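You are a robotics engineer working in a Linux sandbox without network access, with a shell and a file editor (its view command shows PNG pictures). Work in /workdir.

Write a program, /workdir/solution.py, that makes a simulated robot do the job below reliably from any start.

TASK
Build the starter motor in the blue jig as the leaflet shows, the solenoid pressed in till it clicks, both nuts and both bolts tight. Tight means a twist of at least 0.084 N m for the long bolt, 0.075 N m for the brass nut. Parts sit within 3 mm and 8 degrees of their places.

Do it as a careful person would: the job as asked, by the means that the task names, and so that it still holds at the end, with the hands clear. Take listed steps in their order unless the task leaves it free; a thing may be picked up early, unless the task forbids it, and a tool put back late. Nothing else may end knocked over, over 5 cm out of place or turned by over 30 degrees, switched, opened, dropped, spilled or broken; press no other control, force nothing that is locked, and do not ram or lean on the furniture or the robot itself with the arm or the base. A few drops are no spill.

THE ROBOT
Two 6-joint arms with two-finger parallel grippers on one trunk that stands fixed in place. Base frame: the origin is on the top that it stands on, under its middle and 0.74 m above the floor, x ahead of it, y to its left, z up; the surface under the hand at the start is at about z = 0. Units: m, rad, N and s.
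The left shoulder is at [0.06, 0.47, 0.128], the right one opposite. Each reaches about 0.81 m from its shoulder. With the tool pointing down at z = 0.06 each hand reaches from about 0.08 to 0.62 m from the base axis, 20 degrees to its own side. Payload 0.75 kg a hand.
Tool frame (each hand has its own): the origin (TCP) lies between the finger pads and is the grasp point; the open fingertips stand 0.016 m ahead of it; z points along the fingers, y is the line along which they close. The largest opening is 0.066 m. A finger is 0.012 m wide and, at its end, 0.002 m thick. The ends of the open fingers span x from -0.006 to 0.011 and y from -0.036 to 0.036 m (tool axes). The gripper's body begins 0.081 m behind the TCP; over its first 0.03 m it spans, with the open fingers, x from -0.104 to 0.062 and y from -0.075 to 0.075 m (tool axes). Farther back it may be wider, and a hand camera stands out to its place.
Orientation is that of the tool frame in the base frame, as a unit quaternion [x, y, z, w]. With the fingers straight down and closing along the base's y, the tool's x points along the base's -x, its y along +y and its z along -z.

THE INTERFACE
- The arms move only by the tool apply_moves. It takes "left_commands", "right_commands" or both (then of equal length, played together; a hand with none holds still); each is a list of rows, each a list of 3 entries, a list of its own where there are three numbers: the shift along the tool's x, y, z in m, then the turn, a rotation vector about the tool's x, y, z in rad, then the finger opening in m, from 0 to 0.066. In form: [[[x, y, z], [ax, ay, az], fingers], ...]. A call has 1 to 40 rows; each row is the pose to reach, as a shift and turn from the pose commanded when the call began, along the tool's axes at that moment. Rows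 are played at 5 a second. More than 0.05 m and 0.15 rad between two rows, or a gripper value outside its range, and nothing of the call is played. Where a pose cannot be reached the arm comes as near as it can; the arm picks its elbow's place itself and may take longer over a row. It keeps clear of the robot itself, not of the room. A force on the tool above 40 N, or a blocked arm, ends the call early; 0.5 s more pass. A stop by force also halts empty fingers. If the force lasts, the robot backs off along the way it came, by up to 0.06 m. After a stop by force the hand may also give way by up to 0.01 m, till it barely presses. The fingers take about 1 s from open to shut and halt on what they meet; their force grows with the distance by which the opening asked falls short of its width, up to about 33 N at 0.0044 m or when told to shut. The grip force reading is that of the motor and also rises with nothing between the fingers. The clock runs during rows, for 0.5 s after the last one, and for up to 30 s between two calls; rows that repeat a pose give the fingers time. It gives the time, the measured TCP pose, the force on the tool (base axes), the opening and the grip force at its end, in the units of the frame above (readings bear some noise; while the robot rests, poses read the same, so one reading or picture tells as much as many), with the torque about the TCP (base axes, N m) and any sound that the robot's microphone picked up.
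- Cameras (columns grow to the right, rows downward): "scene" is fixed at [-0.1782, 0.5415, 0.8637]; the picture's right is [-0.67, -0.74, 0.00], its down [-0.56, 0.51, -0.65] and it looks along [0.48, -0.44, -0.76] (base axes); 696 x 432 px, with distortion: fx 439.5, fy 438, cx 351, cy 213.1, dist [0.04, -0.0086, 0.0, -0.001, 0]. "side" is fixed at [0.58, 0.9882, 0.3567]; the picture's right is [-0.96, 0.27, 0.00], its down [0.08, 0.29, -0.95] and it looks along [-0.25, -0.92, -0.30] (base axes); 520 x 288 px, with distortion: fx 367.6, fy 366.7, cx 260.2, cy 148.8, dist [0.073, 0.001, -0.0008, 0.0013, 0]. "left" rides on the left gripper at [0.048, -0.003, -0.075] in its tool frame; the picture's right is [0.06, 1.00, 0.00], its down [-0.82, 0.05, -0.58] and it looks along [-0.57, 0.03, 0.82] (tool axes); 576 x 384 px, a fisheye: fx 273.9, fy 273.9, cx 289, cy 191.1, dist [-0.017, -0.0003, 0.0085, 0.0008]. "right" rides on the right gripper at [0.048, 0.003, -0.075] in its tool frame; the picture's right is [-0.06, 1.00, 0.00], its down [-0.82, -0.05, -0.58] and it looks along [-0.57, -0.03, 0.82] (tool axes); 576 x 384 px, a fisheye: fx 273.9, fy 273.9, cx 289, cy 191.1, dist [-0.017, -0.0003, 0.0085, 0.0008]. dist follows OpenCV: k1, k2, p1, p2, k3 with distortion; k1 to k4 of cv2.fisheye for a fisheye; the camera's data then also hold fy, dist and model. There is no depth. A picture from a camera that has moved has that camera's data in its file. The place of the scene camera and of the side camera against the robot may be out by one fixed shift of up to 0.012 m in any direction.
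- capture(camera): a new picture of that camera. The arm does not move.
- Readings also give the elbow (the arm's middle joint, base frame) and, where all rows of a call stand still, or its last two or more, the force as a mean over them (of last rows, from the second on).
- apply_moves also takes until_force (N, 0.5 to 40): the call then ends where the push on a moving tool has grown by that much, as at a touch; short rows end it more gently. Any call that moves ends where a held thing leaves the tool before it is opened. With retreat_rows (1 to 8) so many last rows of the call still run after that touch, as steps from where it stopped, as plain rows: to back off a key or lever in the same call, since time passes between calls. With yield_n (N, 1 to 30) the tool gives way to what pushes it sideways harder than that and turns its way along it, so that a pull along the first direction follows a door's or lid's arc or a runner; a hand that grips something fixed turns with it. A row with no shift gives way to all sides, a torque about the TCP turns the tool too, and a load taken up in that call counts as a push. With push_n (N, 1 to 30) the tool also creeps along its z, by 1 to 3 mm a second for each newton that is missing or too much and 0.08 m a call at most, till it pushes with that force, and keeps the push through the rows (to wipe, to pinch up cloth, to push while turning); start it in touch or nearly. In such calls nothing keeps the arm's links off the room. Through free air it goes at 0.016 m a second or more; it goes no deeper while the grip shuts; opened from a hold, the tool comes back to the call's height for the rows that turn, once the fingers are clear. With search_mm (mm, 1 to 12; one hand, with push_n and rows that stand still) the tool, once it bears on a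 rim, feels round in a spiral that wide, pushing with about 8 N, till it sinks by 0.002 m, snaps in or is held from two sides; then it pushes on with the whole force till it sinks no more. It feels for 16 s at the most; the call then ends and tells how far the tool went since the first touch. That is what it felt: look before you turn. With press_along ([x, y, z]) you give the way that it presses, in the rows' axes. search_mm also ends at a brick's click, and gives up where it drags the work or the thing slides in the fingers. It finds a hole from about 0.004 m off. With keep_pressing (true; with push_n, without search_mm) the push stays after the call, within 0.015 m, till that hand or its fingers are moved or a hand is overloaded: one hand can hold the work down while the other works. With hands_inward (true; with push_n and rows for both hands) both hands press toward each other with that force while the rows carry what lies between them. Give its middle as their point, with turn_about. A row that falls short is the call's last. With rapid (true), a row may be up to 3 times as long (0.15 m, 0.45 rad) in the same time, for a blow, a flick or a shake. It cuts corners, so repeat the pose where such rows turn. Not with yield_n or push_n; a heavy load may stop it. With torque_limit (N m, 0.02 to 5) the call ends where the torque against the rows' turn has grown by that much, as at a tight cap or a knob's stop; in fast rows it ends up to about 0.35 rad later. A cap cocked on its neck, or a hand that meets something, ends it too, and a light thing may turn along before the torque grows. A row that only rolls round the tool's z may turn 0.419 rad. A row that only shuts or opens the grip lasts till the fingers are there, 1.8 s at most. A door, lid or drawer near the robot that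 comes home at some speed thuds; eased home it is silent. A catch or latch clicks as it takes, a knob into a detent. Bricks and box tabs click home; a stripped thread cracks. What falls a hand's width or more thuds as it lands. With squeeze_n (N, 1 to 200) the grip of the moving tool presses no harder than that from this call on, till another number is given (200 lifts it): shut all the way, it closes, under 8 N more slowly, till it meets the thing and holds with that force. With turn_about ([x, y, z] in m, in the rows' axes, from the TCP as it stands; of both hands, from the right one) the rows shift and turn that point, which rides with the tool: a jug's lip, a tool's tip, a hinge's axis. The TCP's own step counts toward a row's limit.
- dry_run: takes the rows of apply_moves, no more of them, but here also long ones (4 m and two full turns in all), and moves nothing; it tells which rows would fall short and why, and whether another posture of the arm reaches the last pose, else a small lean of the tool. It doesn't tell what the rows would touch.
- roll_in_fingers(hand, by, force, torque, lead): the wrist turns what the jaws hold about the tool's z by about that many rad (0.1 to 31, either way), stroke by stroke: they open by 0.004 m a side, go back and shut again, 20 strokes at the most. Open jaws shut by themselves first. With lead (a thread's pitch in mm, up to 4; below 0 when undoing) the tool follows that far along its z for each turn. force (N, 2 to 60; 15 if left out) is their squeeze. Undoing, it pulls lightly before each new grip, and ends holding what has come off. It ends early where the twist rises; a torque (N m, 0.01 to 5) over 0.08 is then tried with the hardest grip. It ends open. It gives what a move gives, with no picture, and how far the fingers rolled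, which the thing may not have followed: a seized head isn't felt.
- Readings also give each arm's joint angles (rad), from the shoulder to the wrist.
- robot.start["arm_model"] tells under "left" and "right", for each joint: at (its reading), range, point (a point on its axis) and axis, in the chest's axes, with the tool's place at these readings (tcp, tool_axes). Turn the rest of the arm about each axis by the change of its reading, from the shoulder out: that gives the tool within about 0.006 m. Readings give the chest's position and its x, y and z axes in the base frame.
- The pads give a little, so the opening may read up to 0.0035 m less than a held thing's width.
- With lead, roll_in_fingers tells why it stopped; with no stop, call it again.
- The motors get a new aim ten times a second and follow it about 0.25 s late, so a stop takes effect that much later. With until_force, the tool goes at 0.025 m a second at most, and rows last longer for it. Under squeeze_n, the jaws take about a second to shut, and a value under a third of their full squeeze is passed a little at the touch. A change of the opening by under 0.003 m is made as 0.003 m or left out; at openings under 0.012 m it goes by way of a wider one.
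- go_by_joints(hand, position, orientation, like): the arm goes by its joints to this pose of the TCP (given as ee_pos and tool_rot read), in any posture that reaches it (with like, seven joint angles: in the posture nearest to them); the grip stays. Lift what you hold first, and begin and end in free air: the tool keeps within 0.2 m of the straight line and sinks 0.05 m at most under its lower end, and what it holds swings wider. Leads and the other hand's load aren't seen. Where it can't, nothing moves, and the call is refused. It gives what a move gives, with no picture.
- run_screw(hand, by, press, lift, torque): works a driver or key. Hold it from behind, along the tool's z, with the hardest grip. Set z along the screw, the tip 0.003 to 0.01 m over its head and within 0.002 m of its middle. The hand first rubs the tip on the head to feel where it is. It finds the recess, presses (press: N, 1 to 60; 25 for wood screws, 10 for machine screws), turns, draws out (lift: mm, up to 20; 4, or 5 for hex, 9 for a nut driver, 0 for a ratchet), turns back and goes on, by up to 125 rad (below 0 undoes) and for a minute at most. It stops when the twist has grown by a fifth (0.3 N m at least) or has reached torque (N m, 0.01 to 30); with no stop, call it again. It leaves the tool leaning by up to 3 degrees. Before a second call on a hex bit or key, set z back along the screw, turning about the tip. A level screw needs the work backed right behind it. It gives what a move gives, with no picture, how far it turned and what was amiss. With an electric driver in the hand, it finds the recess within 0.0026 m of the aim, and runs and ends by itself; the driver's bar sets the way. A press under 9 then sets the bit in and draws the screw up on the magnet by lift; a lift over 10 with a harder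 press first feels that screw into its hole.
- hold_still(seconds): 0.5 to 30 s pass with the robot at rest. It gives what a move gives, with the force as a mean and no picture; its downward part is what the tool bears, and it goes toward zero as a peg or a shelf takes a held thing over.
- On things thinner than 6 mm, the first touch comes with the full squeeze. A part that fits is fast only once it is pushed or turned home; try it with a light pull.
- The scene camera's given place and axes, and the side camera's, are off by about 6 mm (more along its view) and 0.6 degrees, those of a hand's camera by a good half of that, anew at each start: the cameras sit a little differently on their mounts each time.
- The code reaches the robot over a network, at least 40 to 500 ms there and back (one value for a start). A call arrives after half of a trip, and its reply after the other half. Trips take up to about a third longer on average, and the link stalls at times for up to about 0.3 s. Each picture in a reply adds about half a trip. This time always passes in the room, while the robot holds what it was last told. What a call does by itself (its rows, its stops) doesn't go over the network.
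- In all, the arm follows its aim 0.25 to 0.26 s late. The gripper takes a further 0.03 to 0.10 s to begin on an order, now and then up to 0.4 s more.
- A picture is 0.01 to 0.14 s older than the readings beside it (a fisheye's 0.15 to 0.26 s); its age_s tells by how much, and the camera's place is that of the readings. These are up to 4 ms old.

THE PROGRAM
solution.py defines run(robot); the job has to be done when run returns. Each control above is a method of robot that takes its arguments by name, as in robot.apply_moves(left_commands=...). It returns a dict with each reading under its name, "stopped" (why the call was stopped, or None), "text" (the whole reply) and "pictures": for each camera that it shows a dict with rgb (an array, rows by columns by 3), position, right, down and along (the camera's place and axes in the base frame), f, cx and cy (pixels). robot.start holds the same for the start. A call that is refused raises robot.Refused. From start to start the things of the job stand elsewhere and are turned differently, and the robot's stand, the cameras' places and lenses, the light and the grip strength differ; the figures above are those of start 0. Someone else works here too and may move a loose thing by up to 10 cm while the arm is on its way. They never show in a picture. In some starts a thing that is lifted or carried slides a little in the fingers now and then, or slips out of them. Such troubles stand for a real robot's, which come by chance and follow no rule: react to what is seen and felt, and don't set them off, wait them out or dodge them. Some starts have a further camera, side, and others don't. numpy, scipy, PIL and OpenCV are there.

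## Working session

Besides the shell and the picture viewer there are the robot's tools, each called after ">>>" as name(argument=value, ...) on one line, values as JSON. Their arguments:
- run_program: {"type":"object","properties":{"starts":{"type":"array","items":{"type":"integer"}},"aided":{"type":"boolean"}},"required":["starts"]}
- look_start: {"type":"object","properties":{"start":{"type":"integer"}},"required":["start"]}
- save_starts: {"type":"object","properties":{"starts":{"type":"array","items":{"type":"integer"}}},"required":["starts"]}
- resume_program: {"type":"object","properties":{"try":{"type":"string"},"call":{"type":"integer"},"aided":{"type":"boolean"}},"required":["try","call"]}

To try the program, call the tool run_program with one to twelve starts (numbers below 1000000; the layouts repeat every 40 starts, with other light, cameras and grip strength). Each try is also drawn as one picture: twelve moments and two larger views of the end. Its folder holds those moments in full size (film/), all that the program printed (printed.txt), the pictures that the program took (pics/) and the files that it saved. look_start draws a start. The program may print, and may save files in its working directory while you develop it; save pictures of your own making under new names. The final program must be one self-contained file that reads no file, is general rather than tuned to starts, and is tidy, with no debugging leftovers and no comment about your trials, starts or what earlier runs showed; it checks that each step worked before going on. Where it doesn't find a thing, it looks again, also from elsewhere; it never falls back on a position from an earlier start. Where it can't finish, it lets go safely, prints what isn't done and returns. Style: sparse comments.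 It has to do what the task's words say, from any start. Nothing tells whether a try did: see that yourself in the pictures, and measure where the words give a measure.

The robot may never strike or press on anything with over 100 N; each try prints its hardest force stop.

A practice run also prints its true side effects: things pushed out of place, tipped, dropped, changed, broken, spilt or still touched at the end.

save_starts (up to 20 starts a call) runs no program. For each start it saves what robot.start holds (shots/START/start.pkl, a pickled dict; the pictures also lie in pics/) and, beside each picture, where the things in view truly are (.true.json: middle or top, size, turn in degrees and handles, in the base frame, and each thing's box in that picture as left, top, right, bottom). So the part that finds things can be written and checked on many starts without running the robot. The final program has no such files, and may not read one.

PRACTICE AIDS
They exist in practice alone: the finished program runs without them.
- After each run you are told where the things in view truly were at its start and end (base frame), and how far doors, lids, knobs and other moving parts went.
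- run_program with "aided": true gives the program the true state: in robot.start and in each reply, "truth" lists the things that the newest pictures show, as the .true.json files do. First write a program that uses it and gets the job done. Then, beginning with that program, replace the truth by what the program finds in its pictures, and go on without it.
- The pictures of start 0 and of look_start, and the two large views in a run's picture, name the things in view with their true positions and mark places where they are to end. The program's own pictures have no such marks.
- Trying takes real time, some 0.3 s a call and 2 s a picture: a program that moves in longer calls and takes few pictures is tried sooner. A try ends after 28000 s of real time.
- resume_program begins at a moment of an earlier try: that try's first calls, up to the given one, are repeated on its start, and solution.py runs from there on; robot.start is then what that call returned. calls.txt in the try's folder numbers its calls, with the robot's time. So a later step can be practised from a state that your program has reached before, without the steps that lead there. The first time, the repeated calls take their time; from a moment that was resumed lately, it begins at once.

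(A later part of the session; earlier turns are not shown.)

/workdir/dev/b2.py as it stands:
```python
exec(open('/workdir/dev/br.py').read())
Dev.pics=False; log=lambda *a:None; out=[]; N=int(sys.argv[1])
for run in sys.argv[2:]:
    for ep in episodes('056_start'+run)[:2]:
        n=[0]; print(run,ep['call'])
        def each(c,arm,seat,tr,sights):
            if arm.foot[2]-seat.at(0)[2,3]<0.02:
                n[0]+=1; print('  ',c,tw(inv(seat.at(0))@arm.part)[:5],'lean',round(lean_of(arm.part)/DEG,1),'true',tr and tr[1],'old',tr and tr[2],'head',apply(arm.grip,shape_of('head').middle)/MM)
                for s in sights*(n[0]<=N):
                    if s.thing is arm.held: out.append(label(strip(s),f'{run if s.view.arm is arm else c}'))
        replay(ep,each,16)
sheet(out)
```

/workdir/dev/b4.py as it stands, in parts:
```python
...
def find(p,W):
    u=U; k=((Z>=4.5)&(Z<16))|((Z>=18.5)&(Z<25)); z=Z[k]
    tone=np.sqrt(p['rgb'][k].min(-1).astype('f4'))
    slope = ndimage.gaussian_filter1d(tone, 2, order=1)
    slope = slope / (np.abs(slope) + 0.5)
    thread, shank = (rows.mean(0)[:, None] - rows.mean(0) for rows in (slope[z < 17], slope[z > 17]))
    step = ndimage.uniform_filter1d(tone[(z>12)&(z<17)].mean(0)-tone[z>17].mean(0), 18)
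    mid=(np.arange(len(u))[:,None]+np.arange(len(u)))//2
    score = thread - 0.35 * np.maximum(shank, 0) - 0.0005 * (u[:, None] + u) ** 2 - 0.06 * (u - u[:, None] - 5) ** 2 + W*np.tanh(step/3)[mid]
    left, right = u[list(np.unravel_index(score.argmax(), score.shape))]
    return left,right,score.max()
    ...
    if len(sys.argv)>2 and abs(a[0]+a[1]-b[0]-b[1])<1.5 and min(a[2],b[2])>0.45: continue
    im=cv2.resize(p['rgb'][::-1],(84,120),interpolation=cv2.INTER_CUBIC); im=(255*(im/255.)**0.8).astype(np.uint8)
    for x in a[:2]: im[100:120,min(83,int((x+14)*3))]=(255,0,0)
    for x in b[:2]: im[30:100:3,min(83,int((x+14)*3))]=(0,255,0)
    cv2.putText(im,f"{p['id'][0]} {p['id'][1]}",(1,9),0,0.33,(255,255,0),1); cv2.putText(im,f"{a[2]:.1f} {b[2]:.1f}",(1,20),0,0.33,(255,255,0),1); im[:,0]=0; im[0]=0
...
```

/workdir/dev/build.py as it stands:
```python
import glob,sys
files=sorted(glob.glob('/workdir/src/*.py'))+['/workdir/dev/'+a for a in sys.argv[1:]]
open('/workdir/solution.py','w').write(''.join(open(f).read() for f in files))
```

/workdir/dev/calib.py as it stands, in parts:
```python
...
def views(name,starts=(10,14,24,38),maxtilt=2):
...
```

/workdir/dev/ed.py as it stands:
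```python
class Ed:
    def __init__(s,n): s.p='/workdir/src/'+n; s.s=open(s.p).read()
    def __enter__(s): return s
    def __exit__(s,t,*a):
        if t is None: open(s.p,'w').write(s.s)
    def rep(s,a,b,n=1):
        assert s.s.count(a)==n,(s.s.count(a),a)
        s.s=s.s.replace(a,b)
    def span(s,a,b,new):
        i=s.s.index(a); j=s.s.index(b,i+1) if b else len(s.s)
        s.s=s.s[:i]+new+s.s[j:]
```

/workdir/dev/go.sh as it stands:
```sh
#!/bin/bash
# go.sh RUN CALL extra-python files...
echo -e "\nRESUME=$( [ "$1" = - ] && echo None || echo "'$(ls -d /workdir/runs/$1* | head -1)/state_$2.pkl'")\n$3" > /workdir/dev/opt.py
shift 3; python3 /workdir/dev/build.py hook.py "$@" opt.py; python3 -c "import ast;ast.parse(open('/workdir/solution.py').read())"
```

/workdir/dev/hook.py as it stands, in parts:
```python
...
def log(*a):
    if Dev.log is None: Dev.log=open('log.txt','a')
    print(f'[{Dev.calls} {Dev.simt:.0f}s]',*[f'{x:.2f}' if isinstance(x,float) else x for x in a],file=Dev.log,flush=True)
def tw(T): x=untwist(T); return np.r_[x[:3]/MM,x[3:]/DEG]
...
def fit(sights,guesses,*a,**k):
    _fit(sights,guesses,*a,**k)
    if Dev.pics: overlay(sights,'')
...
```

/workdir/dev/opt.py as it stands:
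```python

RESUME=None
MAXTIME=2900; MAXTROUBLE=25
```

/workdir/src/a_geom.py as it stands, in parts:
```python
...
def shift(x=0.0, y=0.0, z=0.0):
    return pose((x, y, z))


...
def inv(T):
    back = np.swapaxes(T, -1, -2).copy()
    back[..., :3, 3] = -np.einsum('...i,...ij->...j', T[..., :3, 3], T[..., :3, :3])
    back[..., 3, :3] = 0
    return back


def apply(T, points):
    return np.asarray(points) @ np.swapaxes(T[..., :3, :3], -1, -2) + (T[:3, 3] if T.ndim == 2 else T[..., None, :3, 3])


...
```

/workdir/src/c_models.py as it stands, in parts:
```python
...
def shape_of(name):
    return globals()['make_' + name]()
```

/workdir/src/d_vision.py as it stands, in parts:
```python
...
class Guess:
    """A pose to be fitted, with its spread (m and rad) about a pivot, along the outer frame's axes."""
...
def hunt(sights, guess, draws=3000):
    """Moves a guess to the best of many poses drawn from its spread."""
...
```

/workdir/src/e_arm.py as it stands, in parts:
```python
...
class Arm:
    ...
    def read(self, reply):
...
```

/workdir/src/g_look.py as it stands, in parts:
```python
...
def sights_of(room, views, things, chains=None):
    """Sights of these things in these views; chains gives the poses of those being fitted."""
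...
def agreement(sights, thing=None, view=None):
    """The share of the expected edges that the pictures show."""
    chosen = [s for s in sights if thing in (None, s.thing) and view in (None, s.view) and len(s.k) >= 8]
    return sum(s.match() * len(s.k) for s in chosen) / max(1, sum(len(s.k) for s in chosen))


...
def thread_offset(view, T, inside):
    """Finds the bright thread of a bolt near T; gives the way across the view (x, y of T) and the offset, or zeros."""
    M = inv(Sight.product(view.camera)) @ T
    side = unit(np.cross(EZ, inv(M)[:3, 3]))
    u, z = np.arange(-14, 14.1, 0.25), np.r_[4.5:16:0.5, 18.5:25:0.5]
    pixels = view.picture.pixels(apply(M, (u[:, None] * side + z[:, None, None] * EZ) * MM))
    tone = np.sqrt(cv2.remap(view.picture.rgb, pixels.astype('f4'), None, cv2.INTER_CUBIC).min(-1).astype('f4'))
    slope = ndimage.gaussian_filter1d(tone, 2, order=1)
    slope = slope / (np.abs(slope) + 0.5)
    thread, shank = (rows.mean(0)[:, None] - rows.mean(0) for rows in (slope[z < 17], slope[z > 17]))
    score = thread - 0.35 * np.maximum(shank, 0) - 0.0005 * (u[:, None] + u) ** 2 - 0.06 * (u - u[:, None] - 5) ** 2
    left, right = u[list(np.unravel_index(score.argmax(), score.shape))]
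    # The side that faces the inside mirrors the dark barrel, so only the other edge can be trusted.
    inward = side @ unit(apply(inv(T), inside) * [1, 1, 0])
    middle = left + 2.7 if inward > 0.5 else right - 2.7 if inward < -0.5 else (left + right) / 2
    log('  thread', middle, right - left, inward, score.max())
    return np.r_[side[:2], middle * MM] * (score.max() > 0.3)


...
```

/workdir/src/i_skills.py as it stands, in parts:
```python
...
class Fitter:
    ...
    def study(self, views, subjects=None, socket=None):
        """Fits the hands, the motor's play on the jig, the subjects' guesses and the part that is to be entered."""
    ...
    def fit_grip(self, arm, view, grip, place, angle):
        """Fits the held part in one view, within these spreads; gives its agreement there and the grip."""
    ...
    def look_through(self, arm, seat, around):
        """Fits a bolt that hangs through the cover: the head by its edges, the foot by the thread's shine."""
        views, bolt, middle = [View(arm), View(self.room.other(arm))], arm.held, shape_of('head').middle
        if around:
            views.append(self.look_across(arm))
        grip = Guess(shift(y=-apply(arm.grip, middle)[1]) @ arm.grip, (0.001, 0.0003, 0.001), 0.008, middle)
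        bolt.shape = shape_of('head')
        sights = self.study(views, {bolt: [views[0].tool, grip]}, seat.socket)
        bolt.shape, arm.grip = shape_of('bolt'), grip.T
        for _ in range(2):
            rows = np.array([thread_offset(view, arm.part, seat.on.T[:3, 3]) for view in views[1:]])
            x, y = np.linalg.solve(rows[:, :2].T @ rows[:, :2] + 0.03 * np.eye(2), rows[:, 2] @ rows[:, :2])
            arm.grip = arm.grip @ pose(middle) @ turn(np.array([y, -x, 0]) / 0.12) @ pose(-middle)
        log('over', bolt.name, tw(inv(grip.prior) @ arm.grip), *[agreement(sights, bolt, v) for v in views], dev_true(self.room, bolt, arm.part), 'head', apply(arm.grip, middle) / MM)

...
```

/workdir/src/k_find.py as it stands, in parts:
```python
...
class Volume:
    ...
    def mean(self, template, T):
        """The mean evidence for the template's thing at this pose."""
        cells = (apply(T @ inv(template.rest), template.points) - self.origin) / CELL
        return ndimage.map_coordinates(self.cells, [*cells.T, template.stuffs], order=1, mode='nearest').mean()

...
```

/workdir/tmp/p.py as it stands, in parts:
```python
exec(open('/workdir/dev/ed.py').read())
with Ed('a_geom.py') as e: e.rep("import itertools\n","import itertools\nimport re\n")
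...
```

View /workdir/tmp/o.png

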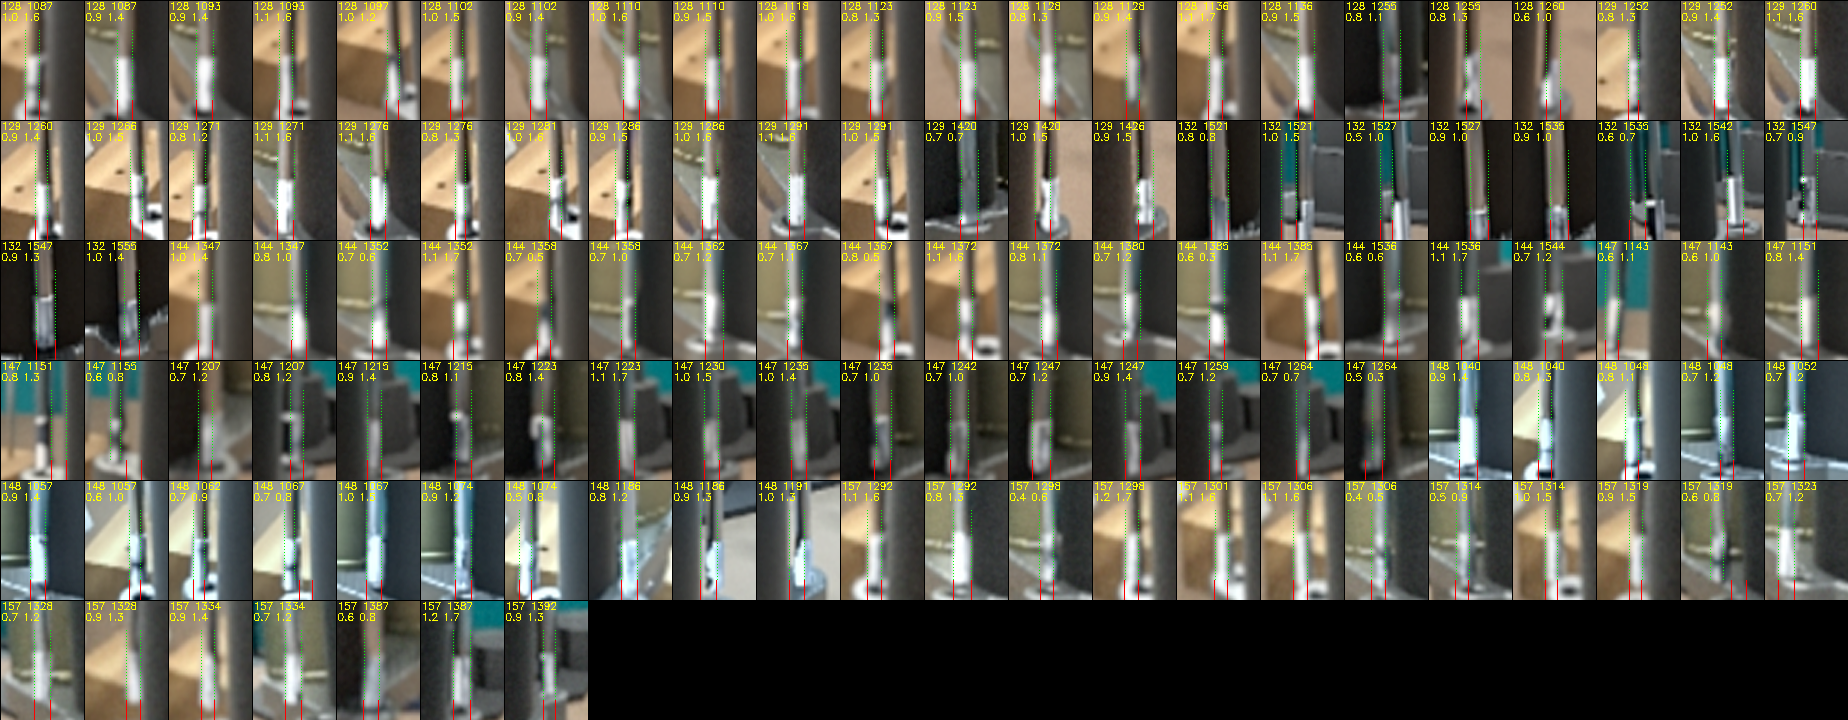

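```bash
cd /workdir; sed -i 's/(84,120)/(168,240)/; s/im\[100:120,min(83,int((x+14)\*3))\]/im[200:240,min(167,int((x+14)*6))]/; s/im\[30:100:3,min(83,int((x+14)\*3))\]/im[60:200:3,min(167,int((x+14)*6))]/; s/cols=22/cols=11/' dev/b4.py; python3 dev/b4.py 0.6 1
```

```text
8
```

View /workdir/tmp/o.png

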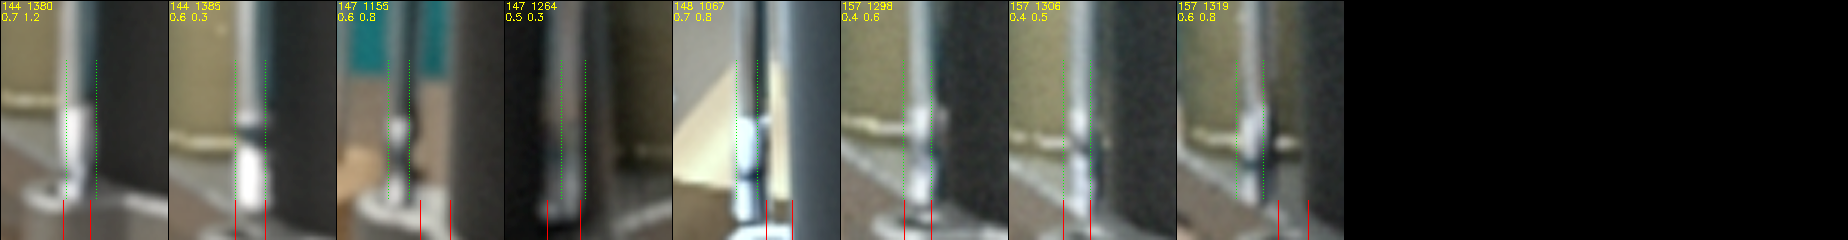

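```bash
cd /workdir; cat > tmp/e1.py <<'EOF'
exec(open('/workdir/dev/ed.py').read())
with Ed('g_look.py') as e:
    e.rep("""    score = thread - 0.35 * np.maximum(shank, 0) - 0.0005 * (u[:, None] + u) ** 2 - 0.06 * (u - u[:, None] - 5) ** 2
""","""    step = np.maximum(ndimage.uniform_filter1d(tone[(12 < z) & (z < 17)].mean(0) - tone[z > 17].mean(0), 18), 0)
    score = thread - 0.35 * np.maximum(shank, 0) + 0.6 * np.tanh(np.interp((u[:, None] + u) / 2, u, step) / 3)
    score -= 0.0005 * (u[:, None] + u) ** 2 + 0.06 * (u - u[:, None] - 5) ** 2
""")
with Ed('i_skills.py') as e:
    e.rep("""        grip = Guess(shift(y=-apply(arm.grip, middle)[1]) @ arm.grip, (0.001, 0.0003, 0.001), 0.008, middle)
        bolt.shape = shape_of('head')
""","""        bolt.shape, centred = shape_of('head'), shift(y=-apply(arm.grip, middle)[1]) @ arm.grip
        (near, _), (far, slid) = (self.fit_grip(arm, views[0], centred, (spread, 0.0003, spread), 0.003) for spread in (0.001, 0.005))
        log('  head', near, far, tw(inv(centred) @ slid)[:3])
        grip = Guess(slid if far > near + 0.1 else centred, (0.001, 0.0003, 0.001), 0.008, middle)
""")
EOF
python3 tmp/e1.py; sed -i 's/log=lambda \*a:None; out/log=lambda *a:a[0]=="  head" and a[2]>a[1]+0.05 and print("      slide",*a[1:]); out/' dev/b2.py; python3 dev/b2.py 6 132 147 157| tail -80
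```

```text
132 1473
   1521 [ 5.1  4.9 11.9  2.3 -1.8] lean 2.3 true 2 old 1.4 head [-3.4 -0.3 12.2]
   1527 [ 4.9  6.  11.9  3.  -1.3] lean 2.9 true 2 old 1.1 head [-2.3 -0.4 10.3]
      slide 0.5583175924438011 0.6131361412721715 [-1.8 -0.3 -5.5]
   1535 [ 3.   5.1 10.1  2.6 -0.3] lean 2.8 true 1 old 0.4 head [-3.5 -0.1 12.1]
   1542 [-4.2  1.9  4.1  0.9  2. ] lean 1.7 true 1 old 0.5 head [-6.  -0.3 16.1]
   1547 [-2.3  0.4 10.2  0.3  1.4] lean 1.1 true 1 old 0.4 head [-6.4 -0.2 17.1]
   1555 [ 1.7 -0.1  0.6 -0.  -0.2] lean 0.1 true 0 old 1.2 head [-6.  -0.1 16.1]
147 1092
   1143 [-3.5  3.5  6.8  1.5  2.7] lean 3.3 true 4 old 3.1 head [ 5.5  0.2 13.9]
   1151 [ 5.2 -4.9  6.8 -1.3 -3.2] lean 3.3 true 1 old 0.2 head [ 4.8 -0.  15.3]
   1155 [ 3.5  1.1  0.7  0.9 -1.9] lean 1.8 true 0 old 0.7 head [ 4.4  0.2 15.5]
147 1160
   1207 [-3.1  1.   4.4  0.1  0.7] lean 1.6 true 1 old 2.3 head [-1.1 -0.1 17.7]
   1215 [ 3.2  2.5  6.5  2.3 -1.1] lean 2.5 true 3 old 0.7 head [-0.   0.1 15.6]
   1223 [ 2.4  2.3  7.3  2.  -0.9] lean 2.0 true 3 old 0.1 head [ 0.2 -0.1 15.1]
   1230 [-0.4  3.8  4.8  2.1  0.5] lean 2.2 true 3 old 0.7 head [-0.  -0.  15.3]
   1235 [ 1.8  2.3  9.2  2.3 -0. ] lean 2.2 true 3 old 0.4 head [ 0.2  0.1 14.8]
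   1242 [0.1 3.5 6.  2.5 1.4] lean 2.3 true 3 old 1.5 head [ 0.5 -0.  14.3]
   1247 [ 2.3  1.8 10.4  2.5  0.3] lean 2.1 true 3 old 0.1 head [ 0.9  0.1 13.6]
   1259 [1.1 3.4 6.  2.9 1.1] lean 2.8 true 4 old 1.5 head [ 0.5  0.1 14.1]
   1264 [-2.2  4.8  9.4  3.1  3.1] lean 4.2 true 4 old 2.9 head [ 0.7  0.  13.8]
   1272 [-0.5  3.2  9.2  2.5  1.5] lean 2.7 true 3 old 0.9 head [ 0.3  0.  14.6]
   1280 [0.3 2.9 8.7 2.4 1. ] lean 2.5 true 3 old 1.0 head [ 0.3 -0.  14.8]
   1291 [0.1 3.2 6.3 2.8 1.4] lean 2.6 true 4 old 2.1 head [ 0.3 -0.1 14.4]
   1296 [0.5 1.3 8.8 1.8 0.9] lean 1.7 true 3 old 1.3 head [ 0.3 -0.  14.6]
157 1245
   1292 [-2.6 -0.5  6.1  1.2  1.1] lean 0.4 true 1 old 1.9 head [ 5.3 -0.1 20.9]
   1298 [-6.   0.9  6.6  3.7  0.8] lean 2.2 true 3 old 0.5 head [ 5.3 -0.1 20.7]
   1301 [-8.  -0.1  4.2  4.7  2.2] lean 2.4 true 2 old 1.6 head [ 5.6 -0.2 20. ]
   1306 [-4.2  3.7  9.7  3.8 -1. ] lean 2.3 true 3 old 1.1 head [ 5.7 -0.1 19.8]
   1314 [-2.9  5.5  6.7  2.7 -2.2] lean 2.5 true 2 old 3.1 head [ 5.6 -0.1 20.2]
   1319 [ 5.1  3.5  8.  -3.2 -2.6] lean 2.9 true 1 old 1.5 head [ 5.6 -0.1 20.1]
   1323 [ 1.6  6.6  3.  -1.4 -3.9] lean 3.2 true 2 old 2.4 head [ 5.2 -0.2 21.1]
   1328 [ 8.9  3.8  9.8 -6.4 -3.9] lean 4.0 true 3 old 1.6 head [ 5.6 -0.1 20.2]
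   1334 [ 5.3  7.   8.  -3.5 -5.6] lean 4.2 true 4 old 0.5 head [ 5.7 -0.1 20.1]
   1339 [-2.1  1.1 -0.5  0.1 -0. ] lean 0.2 true 0 old 0.8 head [ 5.  -0.  21.3]
157 1344
   1387 [-1.8 -0.2  4.3 -0.8  0.2] lean 1.0 true 0 old 0.1 head [ 2.1  0.1 16.5]
   1392 [-2.1 -0.2 -1.3 -0.7  0.1] lean 1.4 true 0 old 0.9 head [ 1.6  0.1 17.5]
```

View /workdir/tmp/o.png

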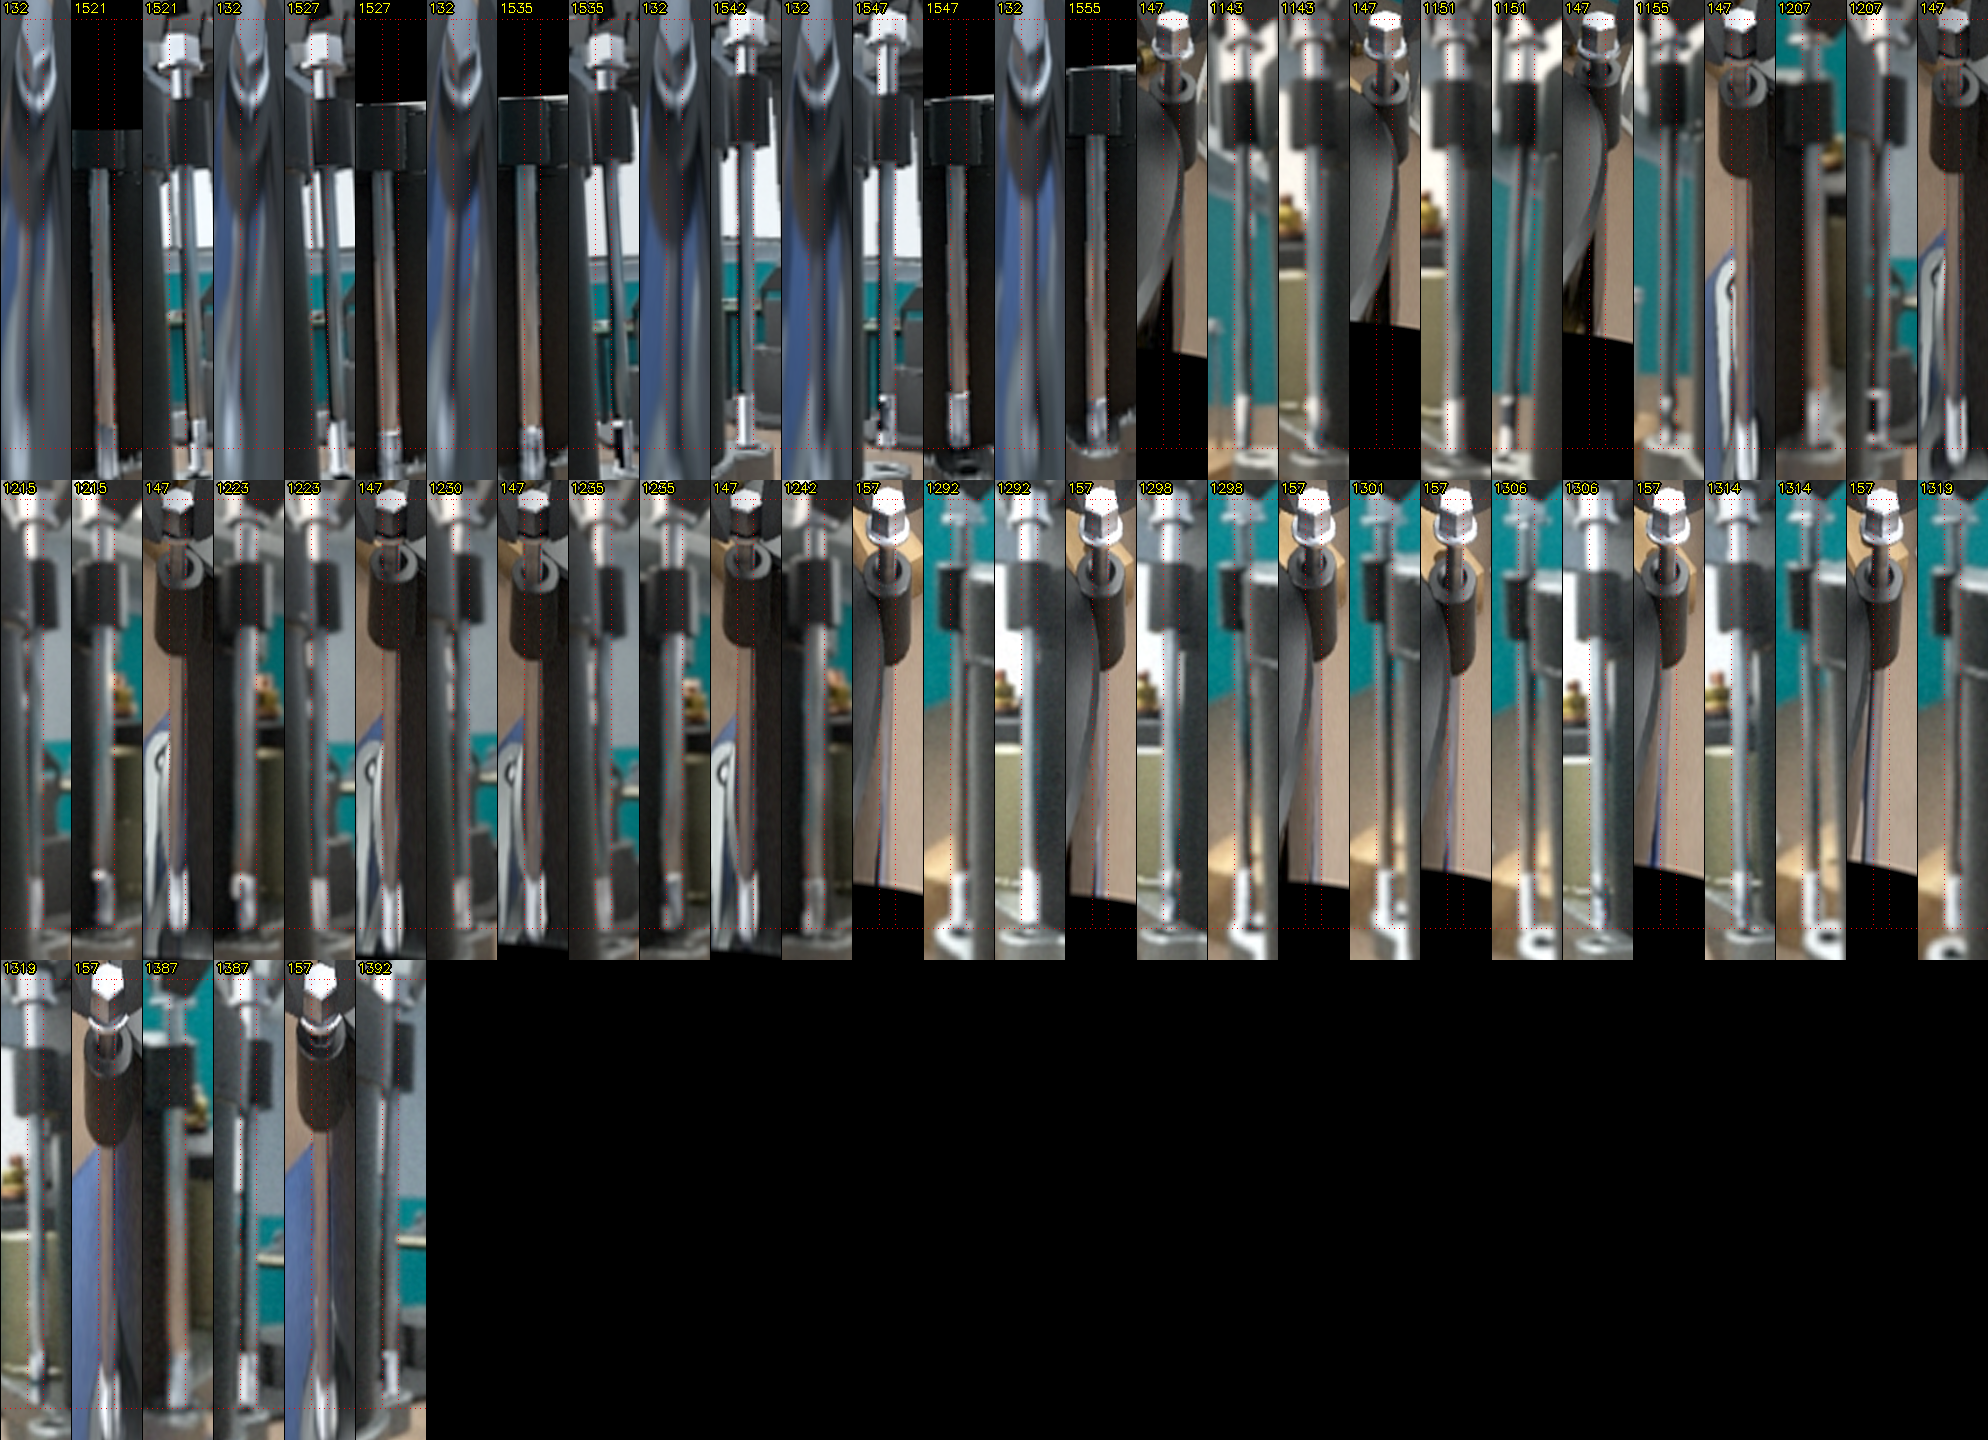

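```bash
cd /workdir; cat > tmp/e1.py <<'EOF'
exec(open('/workdir/dev/ed.py').read())
with Ed('i_skills.py') as e:
    e.span("        bolt.shape, centred = shape_of('head')","        for _ in range(2):\n            rows","""        grip = Guess(shift(y=-apply(arm.grip, middle)[1]) @ arm.grip, (0.001, 0.0003, 0.001), 0.008, middle)
        bolt.shape = shape_of('head')
        sights = self.study(views, {bolt: [views[0].tool, grip]}, seat.socket)
        slid = Guess(grip.T, (0.004, 0.0003, 0.004), 0.003, middle)
        afresh = sights_of(self.room, views, [bolt], {bolt: [views[0].tool, slid]})
        hunt(afresh, slid)
        fit(afresh, [slid], (2, 1.5, 1, 0.7))
        log('  head', agreement(sights, bolt), agreement(afresh), tw(inv(grip.T) @ slid.T)[:3])
        bolt.shape, arm.grip = shape_of('bolt'), slid.T if agreement(afresh) > agreement(sights, bolt) + 0.08 else grip.T
""")
EOF
python3 tmp/e1.py; sed -i 's/a\[2\]>a\[1\]+0.05/a[2]>a[1]+0.03/' dev/b2.py; python3 dev/b2.py 6 132 128 144 148 157 | grep -A1 "slide\|^1" | cut -c1-130
sed -i 's/step = ndimage.uniform_filter1d(tone\[(z>12)&(z<17)\].mean(0)-tone\[z>17\].mean(0), 18)/t2=tone if W==0 else np.sqrt(p["rgb"][k].mean(-1)) if W==1 else np.sqrt(p["rgb"][k].max(-1).astype("f4")); W=0.6; step = np.maximum(0,ndimage.uniform_filter1d(t2[(z>12)\&(z<17)].mean(0)-t2[z>17].mean(0), 18))/' dev/b4.py; python3 dev/b4.py 2 1
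```

```text
132 1473
      slide 0.42998928928319236 0.5344952473437926 [-2.5 -0.  -8.4]
   1521 [ 3.8 -1.9  3.4 -0.7 -2.3] lean 1.2 true 2 old 1.4 head [-8.  -0.3 19.7]
--
128 1038
   1087 [-4.5 -0.8  7.4  0.1  1.9] lean 0.4 true 1 old 1.7 head [ 4.8 -0.3 17.4]
--
128 1202
   1255 [ 0.2 -1.1  5.2 -1.2  0. ] lean 0.5 true 0 old 0.3 head [ 1.5 -0.6 16.8]
      slide 0.5963582083386428 0.6349281033466585 [ 1.8 -4.   2.3]
   1260 [ 1.1 -1.4  0.  -1.1 -0.4] lean 0.8 true 0 old 0.8 head [ 2.9 -0.9 16.3]
144 1298
   1347 [-1.2 -0.7  6.9 -0.2  0.7] lean 0.4 true 0 old 1.2 head [ 0.3  0.1 14. ]
--
144 1486
   1536 [ 1.6 -1.   3.5 -0.4 -2. ] lean 1.2 true 2 old 0.4 head [ 3.1 -0.1 16.3]
--
148 976
   1040 [ 0.4  1.   5.4 -0.7 -1.2] lean 0.8 true 1 old 1.2 head [-0.4 -0.3 19.1]
--
148 1136
   1186 [4.2 0.8 8.7 2.1 0.4] lean 1.1 true 0 old 0.4 head [ 6.3 -0.2 16. ]
--
157 1245
   1292 [-2.6 -0.5  6.1  1.2  1.1] lean 0.4 true 1 old 1.9 head [ 5.3 -0.1 20.9]
--
157 1344
   1387 [-1.8 -0.2  4.3 -0.8  0.2] lean 1.0 true 0 old 0.1 head [ 2.1  0.1 16.5]
2
```

View /workdir/tmp/o.png

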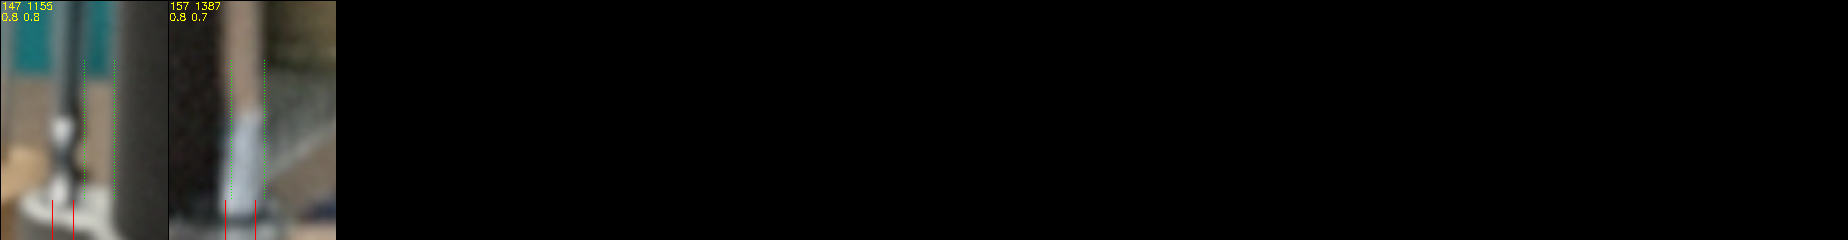

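```bash
cd /workdir; cat dev/u4.py | head -30; (timeout 500 python3 dev/u4.py 2>&1 | tail -15); dev/go.sh - 0 'MAXTIME=2900; MAXTROUBLE=25' x8.py
```

```text
exec(open('/workdir/dev/mock.py').read())
L=[]; log=lambda *a:L.append(a)
job,m=mock('052_start45',755)
for _ in range(10):
    action,seat=job.todo[0]
    if action=='place':
        _t=Fitter.take
        def take(self,arm,thing,grasp,width,*a): m.width=width; _t(self,arm,thing,grasp,width,*a)
        Fitter.take=take
    else:
        m.width=THREADS[seat.name].flats; m.turned=getattr(seat,'tt',0); m.total=0.0075/THREADS[seat.name].pitch*6.28
    n=m.n; L.clear(); t=time.time(); getattr(job,action)(seat); job.todo.pop(0); job.mend(); seat.tt=m.turned*(action!='place')
    if action=='place': Fitter.take=_t
    print(action,seat.name,m.n-n,'calls',sum(a[0]=='stroke' for a in L),'strokes',round(time.time()-t,1),seat.screwing and round(seat.screwing.left*1e3,2),[a[1] for a in L if 'TROUBLE' in a[0]])
job.clear_away()
    def take(self,arm,thing,grasp,width,*a): m.width=width; _t(self,arm,thing,grasp,width,*a)
                                                            ~~^^^^^^^^^^^^^^^^^^^^^^^^^^^^^^^
  File "/workdir/src/i_skills.py", line 94, in take
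    raise Trouble(f'the fingers missed the {thing.name}')
Trouble: the fingers missed the nut
place nut 117 calls 0 strokes 22.3 None [Trouble('the fingers missed the nut'), Trouble('the fingers missed the nut'), Trouble('the fingers missed the nut'), Trouble('the fingers missed the nut')]
tighten nut 108 calls 13 strokes 3.7 -0.5 []
place nut 37 calls 0 strokes 3.2 None []
tighten nut 104 calls 9 strokes 3.2 -0.5 []
place cover 49 calls 0 strokes 3.8 None []
place bolt 82 calls 0 strokes 5.8 None []
place bolt 61 calls 0 strokes 6.8 None []
snug bolt 100 calls 9 strokes 2.6 1.79 []
tighten bolt 313 calls 30 strokes 5.1 -0.5 []
tighten bolt 54 calls 4 strokes 1.9 -0.5 []
```

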